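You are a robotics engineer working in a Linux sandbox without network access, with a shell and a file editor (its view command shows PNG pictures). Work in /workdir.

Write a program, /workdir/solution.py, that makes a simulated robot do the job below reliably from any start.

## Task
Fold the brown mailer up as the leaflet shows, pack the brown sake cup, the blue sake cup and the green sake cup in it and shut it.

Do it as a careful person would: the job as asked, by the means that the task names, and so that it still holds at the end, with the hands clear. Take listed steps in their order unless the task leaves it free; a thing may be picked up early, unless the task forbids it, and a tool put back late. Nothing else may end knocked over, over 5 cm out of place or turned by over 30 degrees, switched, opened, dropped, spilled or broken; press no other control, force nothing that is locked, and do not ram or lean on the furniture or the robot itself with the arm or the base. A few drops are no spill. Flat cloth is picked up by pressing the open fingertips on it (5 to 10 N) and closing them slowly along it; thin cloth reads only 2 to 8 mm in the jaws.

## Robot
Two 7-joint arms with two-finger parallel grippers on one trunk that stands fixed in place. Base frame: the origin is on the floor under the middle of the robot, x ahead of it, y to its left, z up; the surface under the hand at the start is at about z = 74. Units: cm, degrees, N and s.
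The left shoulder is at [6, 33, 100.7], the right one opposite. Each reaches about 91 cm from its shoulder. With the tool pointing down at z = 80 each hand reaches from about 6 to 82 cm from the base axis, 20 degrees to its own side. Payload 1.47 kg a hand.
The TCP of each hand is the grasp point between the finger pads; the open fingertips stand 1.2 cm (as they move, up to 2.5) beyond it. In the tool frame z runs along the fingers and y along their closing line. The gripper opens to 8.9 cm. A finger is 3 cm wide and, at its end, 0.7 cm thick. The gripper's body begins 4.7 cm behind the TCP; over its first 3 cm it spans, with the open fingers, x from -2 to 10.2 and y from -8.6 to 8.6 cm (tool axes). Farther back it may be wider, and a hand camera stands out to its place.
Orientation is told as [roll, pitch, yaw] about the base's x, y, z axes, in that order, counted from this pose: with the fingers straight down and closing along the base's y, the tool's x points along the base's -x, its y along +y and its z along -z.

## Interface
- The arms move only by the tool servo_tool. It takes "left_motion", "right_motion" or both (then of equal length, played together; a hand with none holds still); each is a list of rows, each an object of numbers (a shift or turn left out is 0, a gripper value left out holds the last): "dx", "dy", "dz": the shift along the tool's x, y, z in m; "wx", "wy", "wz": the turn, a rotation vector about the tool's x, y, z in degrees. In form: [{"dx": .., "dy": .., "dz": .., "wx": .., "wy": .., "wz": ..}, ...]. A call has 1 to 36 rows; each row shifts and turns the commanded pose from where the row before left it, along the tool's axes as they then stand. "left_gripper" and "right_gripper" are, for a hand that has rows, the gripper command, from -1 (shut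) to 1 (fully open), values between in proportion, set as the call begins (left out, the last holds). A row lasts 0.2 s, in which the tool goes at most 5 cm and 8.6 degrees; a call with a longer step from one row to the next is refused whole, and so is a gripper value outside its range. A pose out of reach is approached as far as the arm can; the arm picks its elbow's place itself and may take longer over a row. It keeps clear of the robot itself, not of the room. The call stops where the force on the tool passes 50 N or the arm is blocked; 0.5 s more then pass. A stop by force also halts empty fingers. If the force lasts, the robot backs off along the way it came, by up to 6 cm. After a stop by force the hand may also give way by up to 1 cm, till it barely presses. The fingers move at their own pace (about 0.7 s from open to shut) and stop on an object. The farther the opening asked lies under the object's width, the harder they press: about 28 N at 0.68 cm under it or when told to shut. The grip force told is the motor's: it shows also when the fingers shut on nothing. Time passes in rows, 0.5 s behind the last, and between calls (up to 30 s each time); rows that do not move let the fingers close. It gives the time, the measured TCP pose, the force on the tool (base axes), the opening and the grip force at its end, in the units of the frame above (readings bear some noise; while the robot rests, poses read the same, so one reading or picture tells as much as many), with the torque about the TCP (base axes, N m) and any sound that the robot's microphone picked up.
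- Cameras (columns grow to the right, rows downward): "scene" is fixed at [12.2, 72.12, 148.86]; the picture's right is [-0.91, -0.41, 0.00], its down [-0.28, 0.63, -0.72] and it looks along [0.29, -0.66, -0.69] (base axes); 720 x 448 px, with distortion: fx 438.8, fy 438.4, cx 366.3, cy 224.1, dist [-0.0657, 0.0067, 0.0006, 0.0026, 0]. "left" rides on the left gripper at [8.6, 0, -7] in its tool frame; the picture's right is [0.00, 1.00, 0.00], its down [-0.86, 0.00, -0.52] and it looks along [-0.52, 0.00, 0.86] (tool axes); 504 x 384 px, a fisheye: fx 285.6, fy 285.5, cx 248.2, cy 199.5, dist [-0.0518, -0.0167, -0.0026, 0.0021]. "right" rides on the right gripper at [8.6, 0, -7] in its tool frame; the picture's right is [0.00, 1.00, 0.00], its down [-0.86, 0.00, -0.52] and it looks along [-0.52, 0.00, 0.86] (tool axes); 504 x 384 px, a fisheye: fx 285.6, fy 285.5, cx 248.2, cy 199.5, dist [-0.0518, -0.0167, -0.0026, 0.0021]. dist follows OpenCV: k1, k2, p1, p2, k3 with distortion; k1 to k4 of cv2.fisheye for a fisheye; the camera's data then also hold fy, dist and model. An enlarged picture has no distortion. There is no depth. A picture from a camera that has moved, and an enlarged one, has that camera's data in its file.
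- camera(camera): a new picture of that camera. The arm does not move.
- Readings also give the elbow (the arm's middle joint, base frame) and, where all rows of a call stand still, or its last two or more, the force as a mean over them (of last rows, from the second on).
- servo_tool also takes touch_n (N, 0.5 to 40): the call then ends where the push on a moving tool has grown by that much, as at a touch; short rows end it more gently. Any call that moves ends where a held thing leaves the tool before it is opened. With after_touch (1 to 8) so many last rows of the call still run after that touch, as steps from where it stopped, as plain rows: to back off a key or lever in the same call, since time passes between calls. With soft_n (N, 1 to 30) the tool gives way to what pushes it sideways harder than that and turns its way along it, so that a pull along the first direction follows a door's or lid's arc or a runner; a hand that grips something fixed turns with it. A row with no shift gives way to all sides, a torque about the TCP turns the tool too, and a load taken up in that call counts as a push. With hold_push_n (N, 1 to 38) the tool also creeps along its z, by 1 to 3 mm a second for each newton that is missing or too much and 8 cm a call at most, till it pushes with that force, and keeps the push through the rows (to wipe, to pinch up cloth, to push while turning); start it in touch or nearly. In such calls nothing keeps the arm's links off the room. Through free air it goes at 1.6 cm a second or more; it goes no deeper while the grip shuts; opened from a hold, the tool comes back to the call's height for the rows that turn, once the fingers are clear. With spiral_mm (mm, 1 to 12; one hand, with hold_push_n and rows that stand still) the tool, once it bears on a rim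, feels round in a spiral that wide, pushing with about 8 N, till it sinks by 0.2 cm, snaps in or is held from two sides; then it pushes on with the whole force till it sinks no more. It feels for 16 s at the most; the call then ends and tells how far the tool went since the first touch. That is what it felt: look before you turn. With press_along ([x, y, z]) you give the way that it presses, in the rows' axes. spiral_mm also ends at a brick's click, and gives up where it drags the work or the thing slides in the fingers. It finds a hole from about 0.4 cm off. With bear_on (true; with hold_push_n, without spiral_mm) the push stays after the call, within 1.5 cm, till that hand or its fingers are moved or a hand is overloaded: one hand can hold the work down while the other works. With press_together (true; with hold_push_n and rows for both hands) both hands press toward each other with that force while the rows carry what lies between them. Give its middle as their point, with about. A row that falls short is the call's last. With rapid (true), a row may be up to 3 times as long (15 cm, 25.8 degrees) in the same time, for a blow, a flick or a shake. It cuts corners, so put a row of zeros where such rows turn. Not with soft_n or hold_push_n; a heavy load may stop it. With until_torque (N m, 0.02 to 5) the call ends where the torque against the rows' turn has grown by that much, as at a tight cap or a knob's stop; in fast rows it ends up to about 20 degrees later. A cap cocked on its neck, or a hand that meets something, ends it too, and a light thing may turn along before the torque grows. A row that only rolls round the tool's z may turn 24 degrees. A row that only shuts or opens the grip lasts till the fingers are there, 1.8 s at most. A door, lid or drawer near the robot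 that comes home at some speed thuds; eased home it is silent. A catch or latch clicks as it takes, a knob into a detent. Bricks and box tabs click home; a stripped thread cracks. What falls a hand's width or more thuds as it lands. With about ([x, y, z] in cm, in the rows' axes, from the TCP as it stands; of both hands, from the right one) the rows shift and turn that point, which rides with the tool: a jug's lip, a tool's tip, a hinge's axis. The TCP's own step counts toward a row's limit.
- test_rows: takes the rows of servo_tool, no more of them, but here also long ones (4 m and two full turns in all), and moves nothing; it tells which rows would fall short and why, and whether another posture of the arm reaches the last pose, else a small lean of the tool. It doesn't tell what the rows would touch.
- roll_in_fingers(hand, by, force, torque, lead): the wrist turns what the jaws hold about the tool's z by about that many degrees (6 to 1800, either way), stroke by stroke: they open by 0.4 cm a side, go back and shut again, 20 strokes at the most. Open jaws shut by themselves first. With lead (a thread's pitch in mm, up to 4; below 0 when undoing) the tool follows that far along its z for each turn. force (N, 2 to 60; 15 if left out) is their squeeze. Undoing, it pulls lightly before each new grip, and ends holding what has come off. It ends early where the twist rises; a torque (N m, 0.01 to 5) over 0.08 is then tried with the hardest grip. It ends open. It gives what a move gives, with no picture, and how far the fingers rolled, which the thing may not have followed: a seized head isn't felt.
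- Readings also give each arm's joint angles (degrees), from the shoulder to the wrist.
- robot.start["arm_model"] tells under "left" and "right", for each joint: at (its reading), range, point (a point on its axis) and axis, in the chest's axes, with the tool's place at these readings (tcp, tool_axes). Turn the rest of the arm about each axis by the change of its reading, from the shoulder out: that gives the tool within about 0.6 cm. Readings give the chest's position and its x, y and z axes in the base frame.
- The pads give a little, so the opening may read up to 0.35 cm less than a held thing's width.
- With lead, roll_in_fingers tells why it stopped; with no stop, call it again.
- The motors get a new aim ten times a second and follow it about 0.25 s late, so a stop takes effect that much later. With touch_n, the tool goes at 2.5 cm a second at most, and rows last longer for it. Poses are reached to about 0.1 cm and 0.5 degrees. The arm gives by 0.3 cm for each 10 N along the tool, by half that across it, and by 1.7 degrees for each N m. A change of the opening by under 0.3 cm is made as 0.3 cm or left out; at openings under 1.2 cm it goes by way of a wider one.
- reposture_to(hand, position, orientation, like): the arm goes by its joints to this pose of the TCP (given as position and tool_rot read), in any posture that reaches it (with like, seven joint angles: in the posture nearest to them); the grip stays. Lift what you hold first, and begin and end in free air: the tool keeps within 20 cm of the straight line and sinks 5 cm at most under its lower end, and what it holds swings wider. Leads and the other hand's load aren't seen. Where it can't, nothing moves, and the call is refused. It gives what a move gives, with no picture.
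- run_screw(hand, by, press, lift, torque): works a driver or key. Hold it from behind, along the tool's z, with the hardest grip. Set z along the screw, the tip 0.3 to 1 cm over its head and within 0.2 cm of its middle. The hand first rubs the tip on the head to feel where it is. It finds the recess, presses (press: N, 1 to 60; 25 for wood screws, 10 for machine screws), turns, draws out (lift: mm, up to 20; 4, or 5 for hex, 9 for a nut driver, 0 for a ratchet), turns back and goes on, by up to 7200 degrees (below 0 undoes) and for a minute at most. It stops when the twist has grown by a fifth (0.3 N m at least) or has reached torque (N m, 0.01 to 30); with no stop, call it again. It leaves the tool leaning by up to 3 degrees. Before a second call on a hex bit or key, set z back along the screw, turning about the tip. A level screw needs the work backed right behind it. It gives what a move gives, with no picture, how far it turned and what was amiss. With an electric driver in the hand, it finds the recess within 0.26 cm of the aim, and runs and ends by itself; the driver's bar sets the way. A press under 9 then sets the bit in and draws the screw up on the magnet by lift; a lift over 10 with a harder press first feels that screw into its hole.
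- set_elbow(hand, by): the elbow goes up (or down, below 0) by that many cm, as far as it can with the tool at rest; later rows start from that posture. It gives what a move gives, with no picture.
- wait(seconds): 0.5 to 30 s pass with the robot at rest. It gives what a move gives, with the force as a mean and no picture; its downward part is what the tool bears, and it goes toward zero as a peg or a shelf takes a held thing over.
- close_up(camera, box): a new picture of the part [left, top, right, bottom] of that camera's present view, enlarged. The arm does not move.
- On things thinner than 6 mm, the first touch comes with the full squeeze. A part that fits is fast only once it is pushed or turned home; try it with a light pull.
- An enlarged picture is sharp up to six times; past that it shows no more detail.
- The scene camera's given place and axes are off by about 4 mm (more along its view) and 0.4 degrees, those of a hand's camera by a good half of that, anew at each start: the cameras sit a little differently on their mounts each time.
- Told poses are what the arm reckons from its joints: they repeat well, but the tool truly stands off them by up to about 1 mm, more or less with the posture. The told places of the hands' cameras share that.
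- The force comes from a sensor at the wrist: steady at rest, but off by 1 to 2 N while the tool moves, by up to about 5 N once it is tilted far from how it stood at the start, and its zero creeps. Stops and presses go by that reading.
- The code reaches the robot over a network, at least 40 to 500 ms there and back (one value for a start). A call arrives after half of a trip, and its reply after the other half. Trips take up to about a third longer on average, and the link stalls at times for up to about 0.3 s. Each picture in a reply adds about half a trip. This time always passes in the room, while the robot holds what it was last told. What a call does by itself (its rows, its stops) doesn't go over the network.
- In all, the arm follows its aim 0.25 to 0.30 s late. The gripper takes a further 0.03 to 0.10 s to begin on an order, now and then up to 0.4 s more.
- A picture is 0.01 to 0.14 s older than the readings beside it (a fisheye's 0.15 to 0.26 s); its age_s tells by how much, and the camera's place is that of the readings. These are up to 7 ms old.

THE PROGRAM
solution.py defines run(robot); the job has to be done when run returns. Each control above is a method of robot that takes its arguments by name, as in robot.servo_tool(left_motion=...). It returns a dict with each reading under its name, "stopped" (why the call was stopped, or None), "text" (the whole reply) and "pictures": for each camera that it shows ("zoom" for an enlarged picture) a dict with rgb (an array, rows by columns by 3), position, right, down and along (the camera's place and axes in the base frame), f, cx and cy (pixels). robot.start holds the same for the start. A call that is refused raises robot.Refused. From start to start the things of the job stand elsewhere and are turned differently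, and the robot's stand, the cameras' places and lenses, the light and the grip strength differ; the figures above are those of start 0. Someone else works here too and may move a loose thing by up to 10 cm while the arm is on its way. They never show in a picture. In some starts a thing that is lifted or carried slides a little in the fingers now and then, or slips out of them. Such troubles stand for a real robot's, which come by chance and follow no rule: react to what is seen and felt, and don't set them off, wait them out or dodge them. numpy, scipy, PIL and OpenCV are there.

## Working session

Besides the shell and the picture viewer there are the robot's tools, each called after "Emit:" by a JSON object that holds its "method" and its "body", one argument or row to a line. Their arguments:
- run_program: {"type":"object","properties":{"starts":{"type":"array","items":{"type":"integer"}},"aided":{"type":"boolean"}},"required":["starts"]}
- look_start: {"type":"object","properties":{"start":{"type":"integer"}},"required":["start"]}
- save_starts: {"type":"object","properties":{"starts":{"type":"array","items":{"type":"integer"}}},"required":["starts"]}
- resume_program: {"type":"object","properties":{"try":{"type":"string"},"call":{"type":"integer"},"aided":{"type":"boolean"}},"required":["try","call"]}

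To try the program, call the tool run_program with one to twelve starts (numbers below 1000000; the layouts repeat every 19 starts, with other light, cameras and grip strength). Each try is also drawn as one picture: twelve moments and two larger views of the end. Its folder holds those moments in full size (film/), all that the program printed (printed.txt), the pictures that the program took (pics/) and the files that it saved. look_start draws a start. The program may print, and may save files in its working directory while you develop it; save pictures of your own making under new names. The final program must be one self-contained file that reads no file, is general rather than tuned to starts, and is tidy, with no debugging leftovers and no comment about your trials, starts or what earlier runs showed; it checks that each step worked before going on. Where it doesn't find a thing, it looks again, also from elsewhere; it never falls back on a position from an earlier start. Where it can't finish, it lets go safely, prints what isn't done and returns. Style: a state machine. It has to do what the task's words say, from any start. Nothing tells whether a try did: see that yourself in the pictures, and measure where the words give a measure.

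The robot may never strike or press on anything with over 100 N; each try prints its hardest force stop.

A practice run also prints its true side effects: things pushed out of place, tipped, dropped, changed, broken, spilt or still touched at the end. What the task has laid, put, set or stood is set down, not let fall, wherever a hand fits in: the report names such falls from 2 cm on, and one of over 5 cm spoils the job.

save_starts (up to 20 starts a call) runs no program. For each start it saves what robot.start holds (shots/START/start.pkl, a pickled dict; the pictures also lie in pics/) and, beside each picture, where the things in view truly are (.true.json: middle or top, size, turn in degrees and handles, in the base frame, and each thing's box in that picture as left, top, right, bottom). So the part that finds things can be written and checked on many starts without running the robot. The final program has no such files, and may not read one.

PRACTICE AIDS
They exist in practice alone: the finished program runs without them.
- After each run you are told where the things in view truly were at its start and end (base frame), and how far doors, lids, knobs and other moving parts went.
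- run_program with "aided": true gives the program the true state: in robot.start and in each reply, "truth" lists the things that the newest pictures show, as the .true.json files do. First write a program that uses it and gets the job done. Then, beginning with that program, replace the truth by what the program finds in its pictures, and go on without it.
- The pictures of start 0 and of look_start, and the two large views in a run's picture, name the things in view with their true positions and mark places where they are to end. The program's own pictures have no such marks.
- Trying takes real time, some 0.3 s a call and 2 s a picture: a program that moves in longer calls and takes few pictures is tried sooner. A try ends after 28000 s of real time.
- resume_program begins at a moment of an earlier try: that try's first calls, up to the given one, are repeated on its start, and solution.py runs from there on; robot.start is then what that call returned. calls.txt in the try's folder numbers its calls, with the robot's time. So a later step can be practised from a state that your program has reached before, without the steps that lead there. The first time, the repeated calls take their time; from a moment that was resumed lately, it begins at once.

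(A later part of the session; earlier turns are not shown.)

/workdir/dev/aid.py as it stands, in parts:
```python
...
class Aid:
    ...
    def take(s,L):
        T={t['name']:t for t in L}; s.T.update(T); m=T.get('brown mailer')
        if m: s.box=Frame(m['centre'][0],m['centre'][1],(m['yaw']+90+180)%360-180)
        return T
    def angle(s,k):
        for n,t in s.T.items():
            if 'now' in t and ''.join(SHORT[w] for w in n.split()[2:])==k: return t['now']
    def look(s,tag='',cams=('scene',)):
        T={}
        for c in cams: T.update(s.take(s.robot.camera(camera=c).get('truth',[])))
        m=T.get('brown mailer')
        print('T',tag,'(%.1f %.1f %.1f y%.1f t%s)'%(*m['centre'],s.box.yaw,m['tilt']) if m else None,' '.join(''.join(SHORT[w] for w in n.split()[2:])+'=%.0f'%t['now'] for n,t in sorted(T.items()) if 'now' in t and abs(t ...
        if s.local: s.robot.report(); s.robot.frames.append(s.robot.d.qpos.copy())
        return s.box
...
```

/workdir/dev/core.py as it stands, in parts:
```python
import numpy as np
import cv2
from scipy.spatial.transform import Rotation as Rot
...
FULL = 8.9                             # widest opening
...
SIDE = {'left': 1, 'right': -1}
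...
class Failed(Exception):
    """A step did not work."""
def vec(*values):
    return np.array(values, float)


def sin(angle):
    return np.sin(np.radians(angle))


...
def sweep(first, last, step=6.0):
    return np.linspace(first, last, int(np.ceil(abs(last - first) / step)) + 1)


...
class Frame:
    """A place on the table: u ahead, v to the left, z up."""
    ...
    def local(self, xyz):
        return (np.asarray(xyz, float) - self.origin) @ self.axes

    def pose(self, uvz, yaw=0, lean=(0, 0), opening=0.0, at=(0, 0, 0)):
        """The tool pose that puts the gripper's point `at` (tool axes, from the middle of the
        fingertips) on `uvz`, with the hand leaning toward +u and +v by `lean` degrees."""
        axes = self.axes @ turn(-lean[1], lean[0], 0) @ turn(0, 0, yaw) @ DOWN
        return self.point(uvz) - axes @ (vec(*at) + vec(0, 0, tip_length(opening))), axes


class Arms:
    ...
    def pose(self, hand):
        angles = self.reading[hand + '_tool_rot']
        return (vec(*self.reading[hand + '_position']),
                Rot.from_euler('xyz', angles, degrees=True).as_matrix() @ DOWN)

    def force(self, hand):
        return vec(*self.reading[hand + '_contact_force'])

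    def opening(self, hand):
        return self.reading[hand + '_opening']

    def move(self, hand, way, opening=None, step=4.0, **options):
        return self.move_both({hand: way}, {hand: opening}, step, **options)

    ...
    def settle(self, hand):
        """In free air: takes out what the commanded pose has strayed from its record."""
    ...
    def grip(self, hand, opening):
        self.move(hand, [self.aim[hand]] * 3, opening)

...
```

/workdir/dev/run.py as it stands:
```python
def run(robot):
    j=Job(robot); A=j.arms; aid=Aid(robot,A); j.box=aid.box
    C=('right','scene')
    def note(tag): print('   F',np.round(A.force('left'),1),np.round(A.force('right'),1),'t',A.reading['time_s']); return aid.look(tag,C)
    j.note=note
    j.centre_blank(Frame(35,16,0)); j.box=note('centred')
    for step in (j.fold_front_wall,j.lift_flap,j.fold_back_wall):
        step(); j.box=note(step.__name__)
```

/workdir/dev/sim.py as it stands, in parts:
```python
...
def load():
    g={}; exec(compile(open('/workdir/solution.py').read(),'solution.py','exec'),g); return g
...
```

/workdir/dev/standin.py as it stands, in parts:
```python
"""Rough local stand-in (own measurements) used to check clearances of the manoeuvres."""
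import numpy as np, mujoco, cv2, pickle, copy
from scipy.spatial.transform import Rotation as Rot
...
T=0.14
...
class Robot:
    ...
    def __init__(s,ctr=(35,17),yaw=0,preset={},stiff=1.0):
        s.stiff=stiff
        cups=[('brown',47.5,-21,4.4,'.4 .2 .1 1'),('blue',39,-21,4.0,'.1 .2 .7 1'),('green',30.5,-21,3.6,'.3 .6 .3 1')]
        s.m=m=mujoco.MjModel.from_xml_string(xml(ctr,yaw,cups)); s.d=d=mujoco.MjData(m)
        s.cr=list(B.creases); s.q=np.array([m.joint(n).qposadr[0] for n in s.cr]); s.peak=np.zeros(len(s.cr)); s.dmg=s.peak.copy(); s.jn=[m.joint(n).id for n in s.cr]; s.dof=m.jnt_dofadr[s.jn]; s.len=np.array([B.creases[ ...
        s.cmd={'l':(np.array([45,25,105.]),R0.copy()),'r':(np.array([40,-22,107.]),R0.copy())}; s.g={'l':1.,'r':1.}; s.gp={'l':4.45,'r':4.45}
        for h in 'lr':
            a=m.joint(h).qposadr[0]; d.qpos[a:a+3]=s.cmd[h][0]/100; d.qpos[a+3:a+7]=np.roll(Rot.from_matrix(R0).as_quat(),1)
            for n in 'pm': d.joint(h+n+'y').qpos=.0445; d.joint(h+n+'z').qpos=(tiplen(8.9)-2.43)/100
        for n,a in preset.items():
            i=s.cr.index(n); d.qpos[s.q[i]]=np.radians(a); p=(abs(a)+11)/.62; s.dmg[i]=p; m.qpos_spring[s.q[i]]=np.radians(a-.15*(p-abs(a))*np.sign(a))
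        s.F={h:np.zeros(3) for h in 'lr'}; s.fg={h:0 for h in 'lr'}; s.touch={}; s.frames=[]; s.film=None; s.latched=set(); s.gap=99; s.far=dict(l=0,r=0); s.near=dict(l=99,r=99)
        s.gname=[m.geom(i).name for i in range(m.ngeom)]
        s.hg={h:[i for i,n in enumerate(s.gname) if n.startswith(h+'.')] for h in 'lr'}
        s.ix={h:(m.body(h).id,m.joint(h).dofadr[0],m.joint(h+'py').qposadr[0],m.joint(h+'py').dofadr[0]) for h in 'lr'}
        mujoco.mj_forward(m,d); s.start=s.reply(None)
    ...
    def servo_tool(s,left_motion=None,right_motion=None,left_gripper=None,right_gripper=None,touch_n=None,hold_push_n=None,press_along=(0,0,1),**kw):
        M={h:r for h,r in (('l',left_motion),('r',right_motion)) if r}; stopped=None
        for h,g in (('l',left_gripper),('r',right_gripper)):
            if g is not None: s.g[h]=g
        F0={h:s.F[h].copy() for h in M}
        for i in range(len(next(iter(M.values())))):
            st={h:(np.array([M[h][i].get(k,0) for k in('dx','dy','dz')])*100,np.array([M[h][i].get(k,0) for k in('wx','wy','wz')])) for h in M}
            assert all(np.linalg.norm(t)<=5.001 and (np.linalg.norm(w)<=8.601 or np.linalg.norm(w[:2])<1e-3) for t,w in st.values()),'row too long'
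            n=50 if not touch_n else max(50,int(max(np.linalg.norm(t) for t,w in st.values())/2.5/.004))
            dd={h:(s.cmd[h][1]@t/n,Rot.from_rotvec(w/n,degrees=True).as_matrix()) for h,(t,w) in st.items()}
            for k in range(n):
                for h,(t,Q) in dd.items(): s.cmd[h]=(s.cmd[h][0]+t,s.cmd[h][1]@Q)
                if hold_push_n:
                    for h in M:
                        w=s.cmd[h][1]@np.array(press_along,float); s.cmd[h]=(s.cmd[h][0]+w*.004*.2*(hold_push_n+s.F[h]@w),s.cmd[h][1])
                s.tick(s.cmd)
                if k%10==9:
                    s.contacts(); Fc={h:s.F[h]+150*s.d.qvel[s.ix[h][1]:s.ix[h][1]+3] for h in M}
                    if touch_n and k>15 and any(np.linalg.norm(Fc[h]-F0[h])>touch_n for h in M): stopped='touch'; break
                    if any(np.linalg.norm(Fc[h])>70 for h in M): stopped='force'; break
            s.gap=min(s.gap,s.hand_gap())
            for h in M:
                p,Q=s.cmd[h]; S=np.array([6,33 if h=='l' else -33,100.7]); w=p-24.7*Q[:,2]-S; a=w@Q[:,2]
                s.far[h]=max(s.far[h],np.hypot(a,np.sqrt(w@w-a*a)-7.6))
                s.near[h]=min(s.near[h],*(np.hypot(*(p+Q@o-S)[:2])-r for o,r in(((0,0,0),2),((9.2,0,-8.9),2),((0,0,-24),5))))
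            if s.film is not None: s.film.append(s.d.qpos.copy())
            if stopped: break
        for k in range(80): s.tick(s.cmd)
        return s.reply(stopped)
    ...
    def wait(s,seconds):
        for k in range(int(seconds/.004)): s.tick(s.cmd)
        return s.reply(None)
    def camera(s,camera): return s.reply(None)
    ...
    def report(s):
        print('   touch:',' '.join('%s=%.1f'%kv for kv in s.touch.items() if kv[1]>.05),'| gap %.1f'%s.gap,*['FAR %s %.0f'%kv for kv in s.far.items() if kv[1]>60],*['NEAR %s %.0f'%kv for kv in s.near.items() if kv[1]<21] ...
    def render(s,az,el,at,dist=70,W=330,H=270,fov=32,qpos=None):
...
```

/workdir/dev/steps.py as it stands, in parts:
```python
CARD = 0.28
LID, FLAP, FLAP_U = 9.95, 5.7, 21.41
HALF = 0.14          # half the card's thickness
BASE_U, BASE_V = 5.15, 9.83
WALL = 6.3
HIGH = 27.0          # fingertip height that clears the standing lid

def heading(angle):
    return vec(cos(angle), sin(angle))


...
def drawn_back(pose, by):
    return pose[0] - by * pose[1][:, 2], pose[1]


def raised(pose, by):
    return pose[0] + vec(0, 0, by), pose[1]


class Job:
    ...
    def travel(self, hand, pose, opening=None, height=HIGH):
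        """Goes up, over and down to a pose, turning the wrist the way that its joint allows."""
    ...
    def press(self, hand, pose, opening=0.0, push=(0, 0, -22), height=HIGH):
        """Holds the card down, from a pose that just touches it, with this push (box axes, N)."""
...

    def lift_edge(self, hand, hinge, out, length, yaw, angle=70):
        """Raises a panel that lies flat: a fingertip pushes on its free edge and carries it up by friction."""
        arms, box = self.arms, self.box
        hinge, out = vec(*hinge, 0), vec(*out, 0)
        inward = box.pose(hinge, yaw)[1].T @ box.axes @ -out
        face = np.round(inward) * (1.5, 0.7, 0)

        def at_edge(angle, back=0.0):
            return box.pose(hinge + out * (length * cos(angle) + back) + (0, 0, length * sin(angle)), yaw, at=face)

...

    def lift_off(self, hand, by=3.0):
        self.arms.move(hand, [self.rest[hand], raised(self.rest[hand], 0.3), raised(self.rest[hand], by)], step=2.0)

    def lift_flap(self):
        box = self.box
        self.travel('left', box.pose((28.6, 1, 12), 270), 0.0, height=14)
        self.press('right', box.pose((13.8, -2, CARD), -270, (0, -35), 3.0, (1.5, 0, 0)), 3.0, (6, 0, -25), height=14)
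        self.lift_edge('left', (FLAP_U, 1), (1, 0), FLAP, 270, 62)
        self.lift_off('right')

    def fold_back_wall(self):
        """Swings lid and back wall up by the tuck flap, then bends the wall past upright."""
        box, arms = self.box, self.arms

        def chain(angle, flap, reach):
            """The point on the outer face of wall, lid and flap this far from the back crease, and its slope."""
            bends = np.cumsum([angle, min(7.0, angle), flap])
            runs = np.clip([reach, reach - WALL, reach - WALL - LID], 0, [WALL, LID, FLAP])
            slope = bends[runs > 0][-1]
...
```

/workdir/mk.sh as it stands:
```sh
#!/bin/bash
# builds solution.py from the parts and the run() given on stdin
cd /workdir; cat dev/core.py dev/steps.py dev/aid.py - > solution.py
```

```bash
cd /workdir && python3 - <<'E'
s=open('dev/steps.py').read()
i=s.index("    def lift_edge(self"); k=s.index("    def lift_off(self")
s=s[:i]+'''    def at_edge(self, edge, angle, back=0.0, below=0.0, lean=0.0):
        """The narrow side of the shut fingers on the free edge of a panel that stands at this angle."""
        out, slope = vec(*edge.out, 0), max(angle, 90)
        across, up = edge.length * heading(angle) - below * heading(slope) + (back, 0)
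        inward = np.round(self.box.pose((0, 0, 0), edge.yaw)[1].T @ self.box.axes @ -out)
        return self.box.pose(vec(*edge.hinge, up) + across * out, edge.yaw, lean * out[:2], at=1.5 * inward)

    def lift_edge(self, hand, edge):
        """Raises a panel that lies flat: a fingertip pushes on its free edge and carries it up by friction.
        The first stroke leaves the edge a little above the table, so the second one holds better."""
        arms = self.arms
        outward = self.box.axes @ vec(*edge.out, 0)
        inward = np.round(self.at_edge(edge, 0)[1].T @ -outward).tolist()

        def stroke(first, last, push):
            rises = edge.length * (sin(sweep(first, last, 2.5)) - sin(first))
            arms.move(hand, [raised(arms.aim[hand], rise) for rise in [0, *rises]],
                      hold_push_n=push, press_along=inward)
            return np.linalg.norm(arms.force(hand) - free) > 1.5

        def follow(first, last, ease):
            shift = arms.aim[hand][0] - self.at_edge(edge, first)[0]
            way = [self.at_edge(edge, a, ease * (a - first) / (last - first)) for a in sweep(first, last, 5)]
            arms.move(hand, [(place + shift, axes) for place, axes in way], step=0.6)

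        for attempt, push in enumerate((13, 11, 15, 12, 16, 12)):
            self.travel(hand, raised(self.at_edge(edge, 0, 1.2), 0.6), 0.0, height=3)
            free = arms.force(hand)
            arms.move(hand, [self.at_edge(edge, 0, back, 0.04) for back in (0.8, -0.6)], step=0.3)
            error = (arms.pose(hand)[0] - self.at_edge(edge, 0)[0]) @ outward
            self.box.origin += outward * np.clip(error, -0.4, 0.8)
            done, held = False, stroke(0, 21, push)
            if held and attempt % 2 == 0:
                follow(21, 8, 0.4)
            elif held and stroke(21, 33, 10):
                follow(33, 50, 0.0)
                done = True
            place, axes = arms.aim[hand]
            arms.move(hand, [(place + outward * ((self.at_edge(edge, 0, 2.0)[0] - place) @ outward), axes)], step=1.0)
            arms.aim[hand] = arms.pose(hand)
            if done:
                return
        raise Failed('the edge slips off the fingertip')

    def swing(self, edge, angle):
        """The pose that carries a panel at this angle, once its edge is off the table."""
        back = np.interp(angle, (45, 90), (-0.45, 0.0)) + HALF * sin(angle)
        below = np.interp(angle, (45, 75), (0.55, 1.3))
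        return self.at_edge(edge, angle, back, below, max(0, angle - 90) / 3)

    def swing_up(self, hand, edge, angle):
        self.travel(hand, self.at_edge(edge, 8, 1.2, 0.55), height=3)
        self.arms.move(hand, [self.swing(edge, a) for a in sweep(8, angle, 5)], step=0.8)

    def fold_front_wall(self):
        box, edge = self.box, Edge((-BASE_U, 2.8), (-1, 0), WALL, 0)
        self.travel('right', self.at_edge(edge, 30, 2.5), 0.0, height=10)
        self.press('left', box.pose((2.2, 0, CARD), 180, (30, 0), FULL, (1.5, 0, 0)), FULL, (-6, 0, -25), height=10)
        self.lift_edge('right', edge)
        self.note('f lifted')
        self.swing_up('right', edge, 141)
        self.note('f peak')
        self.arms.move('right', [self.swing(edge, a) for a in sweep(130, 70, 15)] + [self.at_edge(edge, 60, 2)], step=2.0)
        self.lift_off('left')

'''+s[k:]
i=s.index("    def lift_flap(self"); k=s.index("    def fold_back_wall(self")
s=s[:i]+'''    def lift_flap(self):
        box, edge = self.box, Edge((FLAP_U, 1), (1, 0), FLAP, 0)
        self.travel('left', raised(self.at_edge(edge, 0, 1.2), 12), 0.0, height=14)
        self.press('right', box.pose((13.8, -2, CARD), -270, (0, -35), 3.0, (1.5, 0, 0)), 3.0, (6, 0, -25), height=14)
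        self.lift_edge('left', edge)
        self.note('t lifted')
        self.swing_up('left', edge, 65)
        self.arms.move('left', [self.swing(edge, 40), self.at_edge(edge, 30, 2.5)], step=2.0)
        self.lift_off('right')

'''+s[k:]
s=s.replace("def heading(angle):","Edge = namedtuple('Edge', 'hinge out length yaw')\n\n\ndef heading(angle):")
open('dev/steps.py','w').write(s)
s=open('dev/core.py').read()
s=s.replace("import numpy as np\n","from collections import namedtuple\n\nimport numpy as np\n",1)
open('dev/core.py','w').write(s)
E
./mk.sh < dev/run.py; python3 -c "import sys; sys.path.insert(0,'dev'); import sim; sim.go(ctr=(34,16),yaw=10,cols=5,views=None)" | head -22
```

```text
   F [-0. -0. -0.] [ 0.  0. -0.] t 15.8
T centred (35.3 15.9 74.1 y0.8 t0) 
   touch: l.padp|table=16.8 l.padm|table=11.9 l.padp|Llidw=0.8 r.padp|table=11.8 r.padm|table=5.6 r.padp|Rbe=0.5 | gap 10.0
   F [ 2.3  0.  21.6] [0.2 0.  0. ] t 42.9
T f lifted (35.4 15.9 74.1 y0.6 t0) f=18
   touch: l.padp|base=12.1 l.padm|base=12.1 r.padp|table=10.4 r.padm|table=11.7 r.padp|f=5.4 r.padm|f=8.3 | gap 6.1
   F [ 1.6  0.  21.3] [-7.4 -0.2 11. ] t 50.4
T f peak (35.4 15.9 74.1 y0.5 t0) f=137 Lfe=-6 Rfe=-6
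   touch: l.padp|base=10.8 l.padm|base=10.8 r.padm|f=8.1 r.padp|f=4.7 | gap 2.0
   F [ 0.1  0.  -0.1] [0. 0. 0.] t 53.2
T fold_front_wall (35.4 15.9 74.1 y0.5 t0) f=73
   touch: l.padp|base=10.7 l.padm|base=10.7 r.padp|f=3.8 r.padm|f=7.3 | gap 2.0
  r 65.1 [13.8  -0.7   1.13] F [-6.1 -3.6 21.5] e1.0/0 o 3.01 
  r 65.6 [13.83 -0.7   1.14] F [-5.7  0.6 22.1] e1.2/0 o 3.02 
  r 66.1 [13.85 -0.7   1.14] F [-5.7 -0.7 25. ] e1.3/0 o 3.02 
   F [-0.2 -0.   0. ] [-2.3 -0.1 24.7] t 83.4
T t lifted (35.3 15.8 74.1 y0.8 t0) f=71 tuck=19
   touch: r.padp|lid=10.8 r.padm|lid=16.4 l.padp|table=8.9 l.padm|table=9.6 l.padp|tuck=7.0 l.padm|tuck=8.8 | gap 1.9
   F [-0. -0.  0.] [ 0.  -0.1 -0.1] t 89.7
T lift_flap (35.3 15.8 74.1 y0.8 t0) f=71 tuck=27
   touch: r.padp|lid=11.3 r.padm|lid=13.8 l.padm|tuck=6.4 l.padp|tuck=2.3 | gap 1.6
   F [ 1.8  0.4 -0. ] [-0.5  0.9 20.9] t 100.5
```

Emit:
{"method": "run_program", "body": {
  "starts": [0],
  "aided": true
}}

```text
start 0: the program ran to its end; ended at 155 s after 88 calls; force stops 0; side effects: none; picture: runs/021_start0/film.png
truly, at the start (base frame, cm): brown mailer middle [34.2, 15.7, 74.1], turned -75.0 degrees; sake cup middle [47.5, -21.8, 76.8], turned -96.0 degrees; brown mailer inside top [34.6, 15.8, 74.3], turned -75.0 degrees; sake cup middle [39.0, -20.9, 76.8], turned -96.0 degrees; sake cup middle [30.6, -19.9, 76.8], turned -96.0 degrees; brown mailer right back ear middle [45.1, 6.4, 74.1], turned to 0.0 degrees (shut 90.0, open 0.0); brown mailer back wall middle [42.2, 17.8, 74.1], turned to -0.0 degrees (shut 90.0, open 0.0); brown mailer right lid wing middle [52.9, 9.3, 74.1], turned to 0.0 degrees (shut 90.0, open 0.0); brown mailer lid middle [50.1, 19.9, 74.1], turned to -0.0 degrees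 (shut 90.0, open 0.0); brown mailer right outer wall middle [37.6, 3.1, 74.1], turned to -0.0 degrees (shut 90.0, open 0.0); order board middle [39.0, -20.9, 74.4], turned -96.0 degrees; brown mailer right wall top middle [38.5, -0.3, 74.1], turned to -0.0 degrees (shut 90.0, open 0.0); brown mailer right inner wall middle [39.4, -3.5, 74.1], turned to -0.0 degrees (shut 90.0, open 0.0); brown mailer tuck flap middle [57.6, 22.0, 74.1], turned to -0.0 degrees (shut 90.0, open 0.0); brown mailer right front ear middle [29.4, 2.2, 74.1], turned to -0.0 degrees (shut 90.0, open 0.0); brown mailer front wall middle [26.2, 13.5, 74.1], turned to 0.0 degrees (shut 90.0, open 0.0)
truly, at the end (base frame, cm): brown mailer middle [35.2, 15.5, 74.1], turned -88.0 degrees; sake cup middle [47.5, -21.8, 76.8], turned -96.0 degrees; brown mailer inside top [35.6, 15.5, 74.3], turned -88.0 degrees; sake cup middle [39.0, -20.9, 76.8], turned -96.0 degrees; sake cup middle [30.6, -19.9, 76.8], turned -96.0 degrees; brown mailer right wall top middle [35.7, -1.0, 74.2], turned to -0.3 degrees (shut 90.0, open 0.0); brown mailer right inner wall middle [35.8, -4.4, 74.2], turned to 0.4 degrees (shut 90.0, open 0.0); brown mailer lid middle [44.7, 15.7, 84.6], turned to 1.1 degrees (shut 90.0, open 0.0); brown mailer right outer wall middle [35.6, 2.5, 74.2], turned to 0.0 degrees (shut 90.0, open 0.0); brown mailer tuck flap middle [46.1, 15.8, 92.0], turned to 31.3 degrees (shut 90.0, open 0.0); brown mailer right front ear middle [29.4, 3.5, 77.0], turned to -0.8 degrees (shut 90.0, open 0.0); brown mailer right back ear middle [41.9, 3.9, 76.9], turned to -1.1 degrees (shut 90.0, open 0.0); brown mailer right lid wing middle [45.0, 4.7, 84.6], turned to 0.1 degrees (shut 90.0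, open 0.0); brown mailer back wall middle [41.6, 15.7, 77.1], turned to 67.0 degrees (shut 90.0, open 0.0); brown mailer left lid wing middle [44.3, 26.7, 84.6], turned to 0.1 degrees (shut 90.0, open 0.0); brown mailer front wall middle [29.1, 15.3, 77.1], turned to 71.9 degrees (shut 90.0, open 0.0)
truly, parts that move: brown mailer right back ear turns from 90 (shut) to 0 (open) degrees: 0 at the start, -2.5 to 0.1 on the way, -1.1 at the end; brown mailer back wall turns from 90 (shut) to 0 (open) degrees: -0 at the start, -0 to 137.1 on the way, 67 at the end; brown mailer right lid wing turns from 90 (shut) to 0 (open) degrees: 0 at the start, 0 to 0.1 on the way, 0.1 at the end; brown mailer lid turns from 90 (shut) to 0 (open) degrees: -0 at the start, -0 to 14.4 on the way, 1.1 at the end; brown mailer right outer wall turns from 90 (shut) to 0 (open) degrees: -0 at the start, -0.2 to 0.1 on the way, 0 at the end; brown mailer right wall top turns from 90 (shut) to 0 (open) degrees: -0 at the start, -0.5 to -0 on the way, -0.3 at the end; brown mailer right inner wall turns from 90 (shut) to 0 (open) degrees: -0 at the start, -0 to 0.5 on the way, 0.4 at the end; brown mailer tuck flap turns from 90 (shut) to 0 (open) degrees: -0 at the start, -0 to 67.7 on the way, 31.3 at the end
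   F [-0.2  0.1  0.3] [ 0.  -0.1 -0.1] t 19.3
T centred (35.2 15.4 74.2 y2.0 t0) 
  l 31.9 [0.82 0.01 0.96] F [ 4.2  0.7 23.1] e1.3/1 o 8.92 
   F [ 4.6  1.1 22.6] [0.5 0.2 0.1] t 52.9
T f lifted (35.2 15.4 74.1 y1.0 t0) f=24
   F [ 4.9  1.2 22.3] [-5.8 -3.3  6.6] t 61.4
T f peak (35.2 15.4 74.1 y1.0 t0) f=140 Lfe=-9 Rfe=-9
   F [0.6 0.  0.2] [ 0.2  0.1 -0.1] t 65.4
T fold_front_wall (35.2 15.4 74.2 y1.0 t0) f=72
  r 80.2 [14.22 -0.47  1.11] F [-6.2 -1.8 20.8] e1.4/1 o 3.15 
  r 81.2 [14.22 -0.48  1.12] F [-5.6 -0.  21.4] e1.6/1 o 3.15 
  r 82.1 [14.22 -0.47  1.12] F [-6.  -0.4 23.1] e1.7/1 o 3.15 
   F [0.  0.1 0.8] [-6.5 -0.3 23.2] t 104.4
T t lifted (35.4 15.6 74.2 y2.0 t0) f=72 tuck=26
  r 112.6 [13.63 -1.12  3.43] F [ 0.6 -0.   0.7] e0.7/0 o 2.99 stopped in row 4 (right hand): the held thing left the tool; the commanded pose is now the measured one
   F [0.1 0.1 0.5] [ 0.5 -0.2  0.4] t 113.5
T lift_flap (35.2 15.4 74.2 y2.0 t0) f=72 tuck=32
  r 120.5 [ -0.04 -16.21   0.78] F [-1.5 -2.4 22.5] e1.0/0 o 7.64 
  r 121.4 [ -0.07 -16.21   0.79] F [-0.7  0.1 21.1] e1.2/1 o 7.59 
  r 122.3 [ -0.08 -16.21   0.79] F [-1.5 -0.2 24.4] e1.2/1 o 7.68 
   F [2.6 0.7 1.2] [-1.4 -0.1 24.1] t 130.9
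T b 30 (35.2 15.5 74.2 y2.0 t0) b=23 f=72 lid=14 tuck=54
   F [0.5 0.9 3.2] [-1.6 -0.3 24.5] t 135.7
T b 100 (35.2 15.5 74.1 y2.0 t0) b=95 f=72 lid=12 tuck=49
   F [ 0.4 -0.1  0.4] [-2.1 -0.2 24.5] t 138.8
T b rel (35.2 15.5 74.2 y2.0 t0) b=42 f=72 tuck=32
   F [2.7 0.9 2.6] [-2.  -0.3 24.8] t 146.0
T b slide (35.2 15.5 74.1 y2.0 t0) b=112 f=72 tuck=31
   F [4.  2.5 5.1] [-1.9 -0.3 24.5] t 148.6
T b peak (35.2 15.5 74.1 y2.0 t0) b=137 f=72 Lbe=-2 Rbe=-2 tuck=31
  r 153.3 [  0.02 -16.35   2.8 ] F [ 0.4 -0.3  0.1] e1.1/0 o 7.41 stopped in row 4 (right hand): the held thing left the tool; the commanded pose is now the measured one
   F [0.2 0.1 0.2] [0.7 0.  0.1] t 154.2
T fold_back_wall (35.2 15.5 74.1 y2.0 t0) b=67 f=72 tuck=31
```

View /workdir/runs/021_start0/film.png

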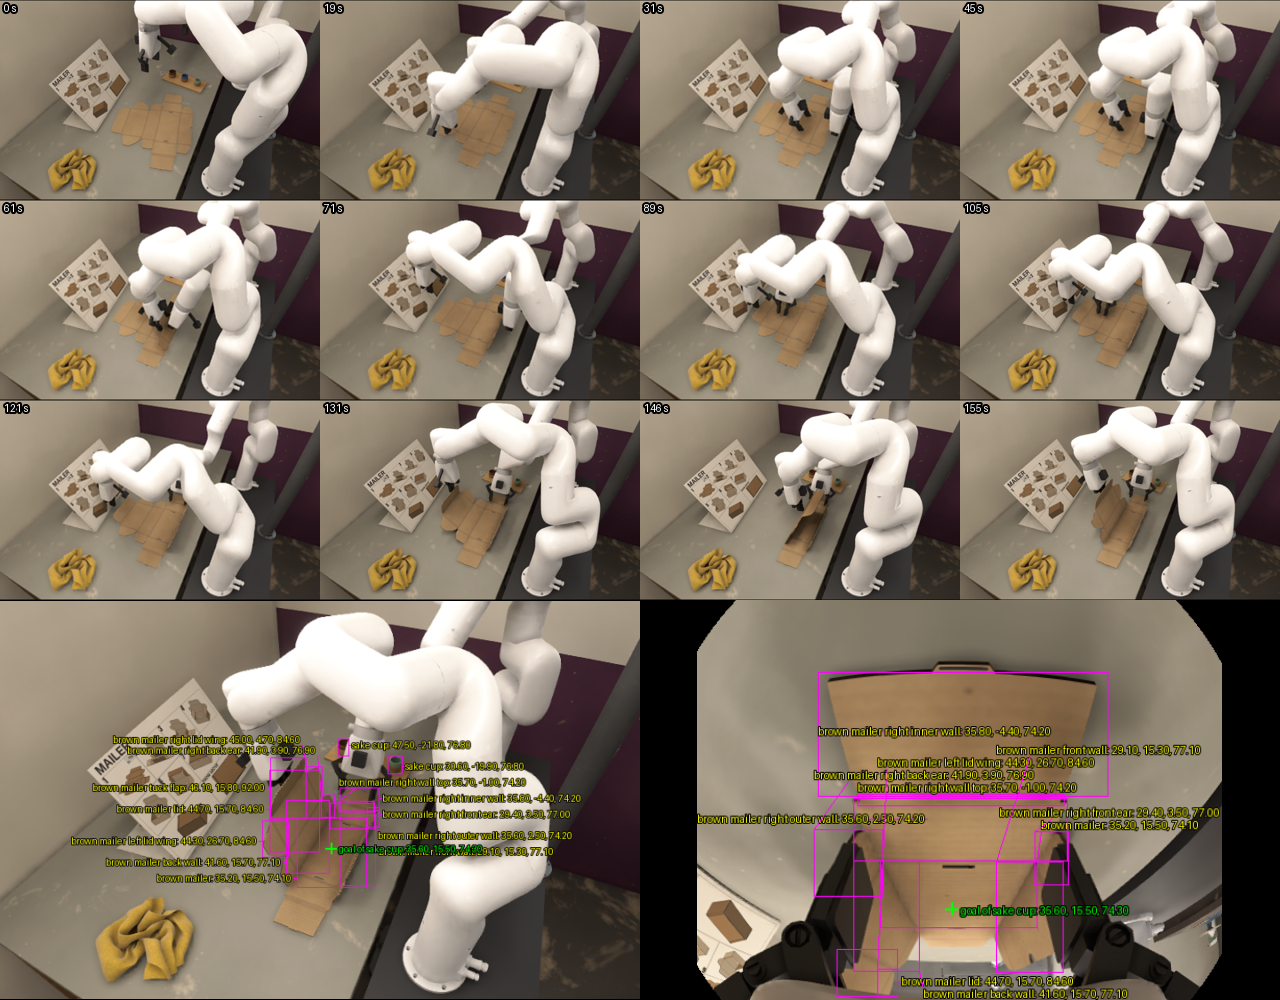

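```bash
cd /workdir && tail -5 runs/021_start0/calls.txt; ls runs/021_start0/pics | tail -4; cat show.sh montage.py
```

```text
84 152.1 s servo_tool
85 153.3 s servo_tool
86 154.2 s servo_tool
87 154.4 s camera
88 154.6 s camera
105_right.json
105_right.png
106_scene.json
106_scene.png
#!/bin/bash
d=$(ls -d /workdir/runs/* | sort | tail -1); echo $d; cut -c1-${1:-220} $d/printed.txt
import sys, numpy as np, cv2
from PIL import Image
def mont(files, out, cols=3, scale=1.0):
    ims=[np.array(Image.open(f).convert('RGB')) for f in files]
    h=max(i.shape[0] for i in ims); w=max(i.shape[1] for i in ims)
    rows=(len(ims)+cols-1)//cols
    M=np.zeros((rows*h,cols*w,3),np.uint8)
    for k,i in enumerate(ims):
        r,c=divmod(k,cols); M[r*h:r*h+i.shape[0],c*w:c*w+i.shape[1]]=i
        cv2.putText(M,files[k][-34:],(c*w+3,r*h+14),0,0.45,(255,255,0),1)
    if scale!=1: M=cv2.resize(M,None,fx=scale,fy=scale,interpolation=cv2.INTER_AREA)
    Image.fromarray(M).save(out)
if __name__=='__main__':
    mont(sys.argv[4:],sys.argv[1],int(sys.argv[2]),float(sys.argv[3]))
```

```bash
cd /workdir && cat > dev/ik.py <<'E'
import numpy as np,pickle
from scipy.spatial.transform import Rotation as Rot
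M=pickle.load(open('/workdir/shots/0/start.pkl','rb'))['arm_model']
class Arm:
    def __init__(s,h):
        m=M['left' if h=='l' else 'right']; s.at=np.radians(m['at']); s.q=s.at.copy(); s.lo,s.hi=np.radians(m['range']).T
        s.P=np.array(m['point'])+[0,0,100.7]; s.A=np.array(m['axis']); s.A/=np.linalg.norm(s.A,axis=1)[:,None]; s.t=np.array(m['tcp'])+[0,0,100.7]; s.T=np.array(m['tool_axes']).T
    def fk(s,q):
        R=np.eye(3); t=np.zeros(3); P=[];A=[]
        Qs=Rot.from_rotvec(s.A*(q-s.at)[:,None]).as_matrix()
        for p,a,Q in zip(s.P,s.A,Qs):
            P.append(R@p+t); A.append(R@a); t=t+R@(p-Q@p); R=R@Q
        return R@s.t+t,R@s.T,np.array(P),np.array(A)
    def go(s,p,R):
        for i in range(14):
            x,Q,P,A=s.fk(s.q); e=np.r_[(p-x)/30,Rot.from_matrix(R@Q.T).as_rotvec()]
            J=np.vstack([np.cross(A,x-P).T/30,A.T]); Ji=J.T@np.linalg.inv(J@J.T+1e-4*np.eye(6))
            g=np.clip((s.lo+.35-s.q)/.35,0,2)-np.clip((s.q-s.hi+.35)/.35,0,2); g[2]-=.1*s.q[2]
            dq=Ji@e+(np.eye(7)-Ji@J)@g*(.06 if i<8 else 0); s.q=np.clip(s.q+dq*min(1,.3/(abs(dq).max()+1e-9)),s.lo,s.hi)
        s.elbow=P[3]; return np.linalg.norm(e[:3])*30+np.linalg.norm(e[3:])*15
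E
python3 - <<'E'
s=open('dev/standin.py').read()
s=s.replace("import numpy as np, mujoco, cv2, pickle, copy","import numpy as np, mujoco, cv2, pickle, copy, ik")
s=s.replace("        s.stiff=stiff\n","        s.stiff=stiff; s.arm={h:ik.Arm(h) for h in 'lr'}; s.lim={}\n")
s=s.replace("                s.far[h]=max(","""                k=s.arm[h]; e=k.go(p,Q); mg=np.degrees(np.minimum(k.q-k.lo,k.hi-k.q))
                if e>.3: s.lim[h+'IK']=max(s.lim.get(h+'IK',0),round(e,1))
                if mg.min()<8: n=h+'J%d'%(mg.argmin()+1); s.lim[n]=min(s.lim.get(n,99),round(mg.min()))
                s.far[h]=max(""")
s=s.replace("if kv[1]<21]); s.touch={};","if kv[1]<21],s.lim or ''); s.lim={}; s.touch={};")
open('dev/standin.py','w').write(s)
s=open('dev/steps.py').read()
s+='''
    def front_pinch(self, hand, opening=0.0, box=None):
        side = SIDE[hand]
        return (box or self.box).pose((-BASE_U, 5 * side, 3.3), 270 * side, (0, 20 * side), opening)

    def pinch_front(self, hand, height=HIGH):
        """Takes the front wall between the fingers, which also squares the box."""
        pose = self.front_pinch(hand)
        self.travel(hand, drawn_back(pose, 5.0), 6.0, height)
        self.arms.move(hand, [pose], step=2.0)
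        self.arms.grip(hand, 0.0)
        if not 0.0 < self.arms.opening(hand) < 0.6:
            raise Failed('the front wall is not between the fingers')

    def slide_box(self, hand, goal):
        self.arms.move(hand, [self.front_pinch(hand, box=goal)], step=1.5)
        self.box = goal

    def let_go(self, hand, opening=5.0):
        self.arms.grip(hand, opening)
        self.arms.move(hand, [drawn_back(self.arms.aim[hand], 6.0)], step=3.0)

    def fold_ears(self, hand):
        """Pushes both ears of this hand's side round their creases and well past square."""
        side = SIDE[hand]

        def tip(end, wall, inward, v):
            u, z = 3.0 * heading(wall) + inward * heading(wall + 90)
            return self.box.pose((end * (BASE_U + u), side * v, z), 0, (0, 56 * side))

        for end, wall, height in ((-1, 90, HIGH), (1, 67, 6)):
            self.travel(hand, tip(end, wall, -2.8, 16.5), 0.0, height)
            way = ((-2.8, 12.4), (-1.5, 12.4), (0.2, 12.2), (1.8, 11.4), (3.3, 10.2), (3.3, 7.6))
            self.arms.move(hand, [tip(end, wall, *point) for point in way], step=1.0)
            self.note('ear peak')
            self.arms.move(hand, [tip(end, wall, 3.3, 16.5)], step=2.5)
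'''
open('dev/steps.py','w').write(s)
E
cat > dev/run.py <<'E'
def run(robot):
    j=Job(robot); A=j.arms; aid=Aid(robot,A); j.box=aid.box
    C=('right','scene')
    def note(tag): print('   F',np.round(A.force('left'),1),np.round(A.force('right'),1),'t',A.reading['time_s']); return aid.look(tag,C)
    j.note=note
    j.box=note('start')
    j.travel('left',j.box.pose((-3,22,20),90))
    j.pinch_front('right'); note('pinched')
    j.slide_box('right',Frame(42,16,0)); note('slid')
    j.fold_ears('left'); note('L ears')
    j.pinch_front('left',height=16); j.let_go('right'); note('swap')
    j.fold_ears('right'); note('R ears')
E
./mk.sh < dev/run.py; python3 -c "import sys; sys.path.insert(0,'dev'); import sim; sim.go(ctr=(35.2,15.5),yaw=2,preset={'f':72,'b':67,'tuck':31},cols=5,views=((-160,25),),sheet=dict(fov=50))"
```

```text
   F [0. 0. 0.] [0. 0. 0.] t 0.0
T start (35.2 15.5 74.1 y2.0 t0) b=67 f=72 tuck=31
   touch:  | gap 99.0 
   F [ 0. -0. -0.] [0.6 0.2 1.1] t 10.5
T pinched (35.3 15.3 74.1 y2.0 t0) b=58 f=90 tuck=30
   touch: r.padp|f=27.8 r.padm|f=28.4 | gap 10.0 NEAR l 21 
   F [ 0. -0. -0.] [-0.8 -0.1  0.8] t 11.8
T slid (42.0 15.8 74.1 y0.0 t0) b=52 f=90 tuck=30
   touch: r.padp|f=30.7 r.padm|f=28.1 | gap 10.0 
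   F [ 0.7  1.6 -0.5] [-0.3 -2.1  1.2] t 19.4
T ear peak (42.0 15.7 74.1 y0.0 t0) b=54 f=90 Lfe=138 tuck=29
   touch: r.padp|f=28.4 r.padm|f=29.3 l.padm|Lfe=3.6 | gap 10.0 NEAR l 15 {'lJ7': 5}
   F [-0.2  1.5  0.1] [-0.3 -2.   0.8] t 25.4
T ear peak (42.0 15.6 74.1 y-0.4 t0) b=59 f=90 Lbe=127 Lfe=74 tuck=29
   touch: r.padp|f=29.1 r.padm|f=28.2 l.padm|Lfe=2.2 l.padm|Lbe=5.1 | gap 10.0 {'lJ7': 6}
   F [-0.  -0.1  0.1] [ 0.  -0.5  0.6] t 26.5
T L ears (42.0 15.8 74.2 y-0.1 t0) b=55 f=90 Lbe=67 Lfe=74 tuck=29
   touch: r.padp|f=28.3 r.padm|f=28.4 l.padm|Lbe=1.3 | gap 10.0 {'lJ7': 8}
   F [-0.   0.1  0.5] [-0.  0. -0.] t 35.3
T swap (42.0 15.8 74.2 y0.0 t0) b=55 f=90 Lbe=67 Lfe=74 tuck=29
   touch: r.padp|f=28.0 r.padm|f=28.1 l.padp|f=28.0 l.padm|f=28.0 | gap 6.3 
   F [-0.6  1.9  0.9] [ 0.8 -1.4 -0.4] t 45.2
T ear peak (42.0 15.9 74.2 y0.0 t0) b=56 f=90 Lbe=67 Lfe=74 Rfe=143 tuck=28
   touch: l.padp|f=29.4 l.padm|f=28.5 r.padp|Rfe=4.0 | gap 9.3 {'rJ7': 0}
   F [0.  1.9 0.6] [-0.3 -1.3  0.1] t 51.1
T ear peak (42.0 16.0 74.2 y0.4 t0) b=58 f=90 Lbe=67 Lfe=74 Rbe=131 Rfe=77 tuck=28
   touch: l.padp|f=28.2 l.padm|f=29.4 r.padp|Rfe=1.9 r.padp|Rbe=4.6 | gap 10.0 
   F [0.1 0.5 0.5] [-0.   0.1  0.1] t 52.2
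T R ears (42.0 15.8 74.2 y0.1 t0) b=54 f=89 Lbe=67 Lfe=74 Rbe=70 Rfe=77 tuck=28
   touch: l.padp|f=28.3 l.padm|f=28.1 r.padp|Rbe=0.9 | gap 10.0 
```

```bash
cd /workdir && sed -n 24,34p runs/021_start0/calls.txt; cat > /tmp/r.py <<'E'
def run(robot):
    j=Job(robot); A=j.arms; aid=Aid(robot,A); j.box=Frame(35.2,15.4,1.0)
    edge=Edge((-BASE_U, 2.8), (-1, 0), WALL, 0)
    def note(tag):
        aid.look(tag,('scene',)) if 0 else None
        T=aid.take(robot.camera(camera='right').get('truth',[]))
        print(tag,'F',np.round(A.force('right'),1),'f',aid.angle('f'),'ears',aid.angle('Lfe'),aid.angle('Rfe'),np.round(j.box.local(A.pose('right')[0]),2))
    def release():
        A.move('right',[j.swing(edge,a) for a in sweep(130,85,15)]+[j.at_edge(edge,70,2,1.3)],step=1.5)
    def fold(to):
        A.move('right',[j.swing(edge,a) for a in sweep(70,to,6)],step=1.0)
    note('peak')
    A.reading=robot.wait(seconds=15); note('15s')
    A.reading=robot.wait(seconds=30); note('45s')
    release(); A.settle('right'); note('rel')
    A.reading=robot.wait(seconds=20); note('rel+20s')
    for k in range(3):
        fold(140); note('peak'); release(); note('rel')
    for to in (148,156):
        fold(to); note('peak'); release(); note('rel')
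E
./mk.sh < /tmp/r.py
```

```text
24 53.0 s camera
25 53.2 s camera
26 54.7 s servo_tool
27 61.4 s servo_tool
28 61.5 s camera
29 61.8 s camera
30 63.9 s servo_tool
31 65.4 s servo_tool
32 65.6 s camera
33 65.8 s camera
34 71.0 s servo_tool
```

Emit:
{"method": "resume_program", "body": {
  "try": "021_start0",
  "call": 27,
  "aided": true
}}

```text
start 0: the program ran to its end; ended at 165 s after 30 calls; force stops 0; side effects: cup box is still touched; picture: runs/022_start0/film.png
truly, at the start (base frame, cm): brown mailer middle [34.2, 15.7, 74.1], turned -75.0 degrees; sake cup middle [47.5, -21.8, 76.8], turned -96.0 degrees; brown mailer inside top [34.6, 15.8, 74.3], turned -75.0 degrees; sake cup middle [39.0, -20.9, 76.8], turned -96.0 degrees; sake cup middle [30.6, -19.9, 76.8], turned -96.0 degrees; brown mailer right back ear middle [45.1, 6.4, 74.1], turned to 0.0 degrees (shut 90.0, open 0.0); brown mailer back wall middle [42.2, 17.8, 74.1], turned to -0.0 degrees (shut 90.0, open 0.0); brown mailer right lid wing middle [52.9, 9.3, 74.1], turned to 0.0 degrees (shut 90.0, open 0.0); brown mailer lid middle [50.1, 19.9, 74.1], turned to -0.0 degrees (shut 90.0, open 0.0); brown mailer right outer wall middle [37.6, 3.1, 74.1], turned to -0.0 degrees (shut 90.0, open 0.0); order board middle [39.0, -20.9, 74.4], turned -96.0 degrees; brown mailer right wall top middle [38.5, -0.3, 74.1], turned to -0.0 degrees (shut 90.0, open 0.0); brown mailer right inner wall middle [39.4, -3.5, 74.1], turned to -0.0 degrees (shut 90.0, open 0.0); brown mailer tuck flap middle [57.6, 22.0, 74.1], turned to -0.0 degrees (shut 90.0, open 0.0); brown mailer right front ear middle [29.4, 2.2, 74.1], turned to -0.0 degrees (shut 90.0, open 0.0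); brown mailer front wall middle [26.2, 13.5, 74.1], turned to 0.0 degrees (shut 90.0, open 0.0)
truly, at the end (base frame, cm): brown mailer middle [35.2, 15.4, 74.1], turned -89.0 degrees; sake cup middle [47.5, -21.8, 76.8], turned -96.0 degrees; brown mailer inside top [35.6, 15.4, 74.3], turned -89.0 degrees; sake cup middle [39.0, -20.9, 76.8], turned -96.0 degrees; sake cup middle [30.6, -19.9, 76.8], turned -96.0 degrees; brown mailer front wall middle [29.8, 15.3, 77.3], turned to 85.9 degrees (shut 90.0, open 0.0); brown mailer back wall middle [43.5, 15.6, 74.1], turned to 0.0 degrees (shut 90.0, open 0.0); brown mailer left front ear middle [29.0, 27.0, 77.1], turned to -14.1 degrees (shut 90.0, open 0.0); brown mailer right outer wall middle [35.5, 2.4, 74.1], turned to 0.0 degrees (shut 90.0, open 0.0); brown mailer left outer wall middle [34.8, 28.4, 74.1], turned to 0.0 degrees (shut 90.0, open 0.0); brown mailer right back ear middle [43.6, 3.9, 74.2], turned to 0.0 degrees (shut 90.0, open 0.0); brown mailer left back ear middle [43.0, 27.4, 74.2], turned to 0.0 degrees (shut 90.0, open 0.0); brown mailer right front ear middle [29.5, 3.6, 77.1], turned to -14.1 degrees (shut 90.0, open 0.0); brown mailer lid middle [51.6, 15.8, 74.1], turned to -0.0 degrees (shut 90.0, open 0.0); brown mailer right wall top middle [35.6, -1.0, 74.2], turned to -0.0 degrees (shut 90.0, open 0.0); brown mailer left wall top middle [34.8, 31.9, 74.2], turned to -0.0 degrees (shut 90.0, open 0.0)
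truly, parts that move: brown mailer right back ear turns from 90 (shut) to 0 (open) degrees: 0 at the start, 0 to 0 on the way, 0 at the end; brown mailer back wall turns from 90 (shut) to 0 (open) degrees: -0 at the start, -0 to -0 on the way, 0 at the end; brown mailer right lid wing turns from 90 (shut) to 0 (open) degrees: 0 at the start, 0 to 0 on the way, 0 at the end; brown mailer lid turns from 90 (shut) to 0 (open) degrees: -0 at the start, -0 to -0 on the way, -0 at the end; brown mailer right outer wall turns from 90 (shut) to 0 (open) degrees: -0 at the start, -0 to -0 on the way, 0 at the end; brown mailer right wall top turns from 90 (shut) to 0 (open) degrees: -0 at the start, -0 to -0 on the way, -0 at the end; brown mailer right inner wall turns from 90 (shut) to 0 (open) degrees: -0 at the start, -0 to -0 on the way, -0 at the end; brown mailer tuck flap turns from 90 (shut) to 0 (open) degrees: -0 at the start, -0 to -0 on the way, 0 at the end
peak F [-5.8 -3.3  6.6] f 139.3 ears -8.2 -8.2 [-3.69  2.83  5.35]
15s F [-4.7 -2.3  5.5] f 140.2 ears -10.9 -10.9 [-3.63  2.83  5.28]
45s F [-4.6 -2.   5.5] f 140.2 ears -10.9 -10.9 [-3.62  2.84  5.28]
rel F [0.3 0.2 0.3] f 83.5 ears -0.9 -0.9 [-10.86   2.84   7.1 ]
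rel+20s F [0.3 0.1 0. ] f 83.5 ears -0.9 -0.9 [-10.84   2.84   7.1 ]
peak F [-4.5 -1.7  5.1] f 138.0 ears -5.9 -5.9 [-3.82  2.93  5.37]
rel F [ 0.3 -0.1 -0.2] f 83.5 ears -1.0 -1.0 [-10.81   2.83   7.06]
peak F [-4.8 -1.6  5.3] f 138.2 ears -6.2 -6.2 [-3.83  2.95  5.37]
rel F [0.3 0.  0. ] f 83.5 ears -1.0 -1.0 [-10.84   2.84   7.06]
peak F [-4.7 -2.7  6.1] f 138.7 ears -7.1 -7.1 [-3.83  2.95  5.31]
rel F [ 0.3  0.  -0.1] f 83.5 ears -1.0 -1.0 [-10.87   2.8    7.04]
peak F [-7.3 -6.2 12.2] f 143.3 ears -17.1 -17.1 [-3.62  2.96  4.95]
rel F [0.4 0.  0.2] f 84.3 ears -5.5 -5.5 [-10.85   2.84   7.  ]
peak F [-8.9 -7.8 15.8] f 148.5 ears -30.6 -30.6 [-3.51  2.95  4.46]
rel F [0.  0.  0.1] f 85.9 ears -14.1 -14.1 [-10.83   2.87   6.95]
```

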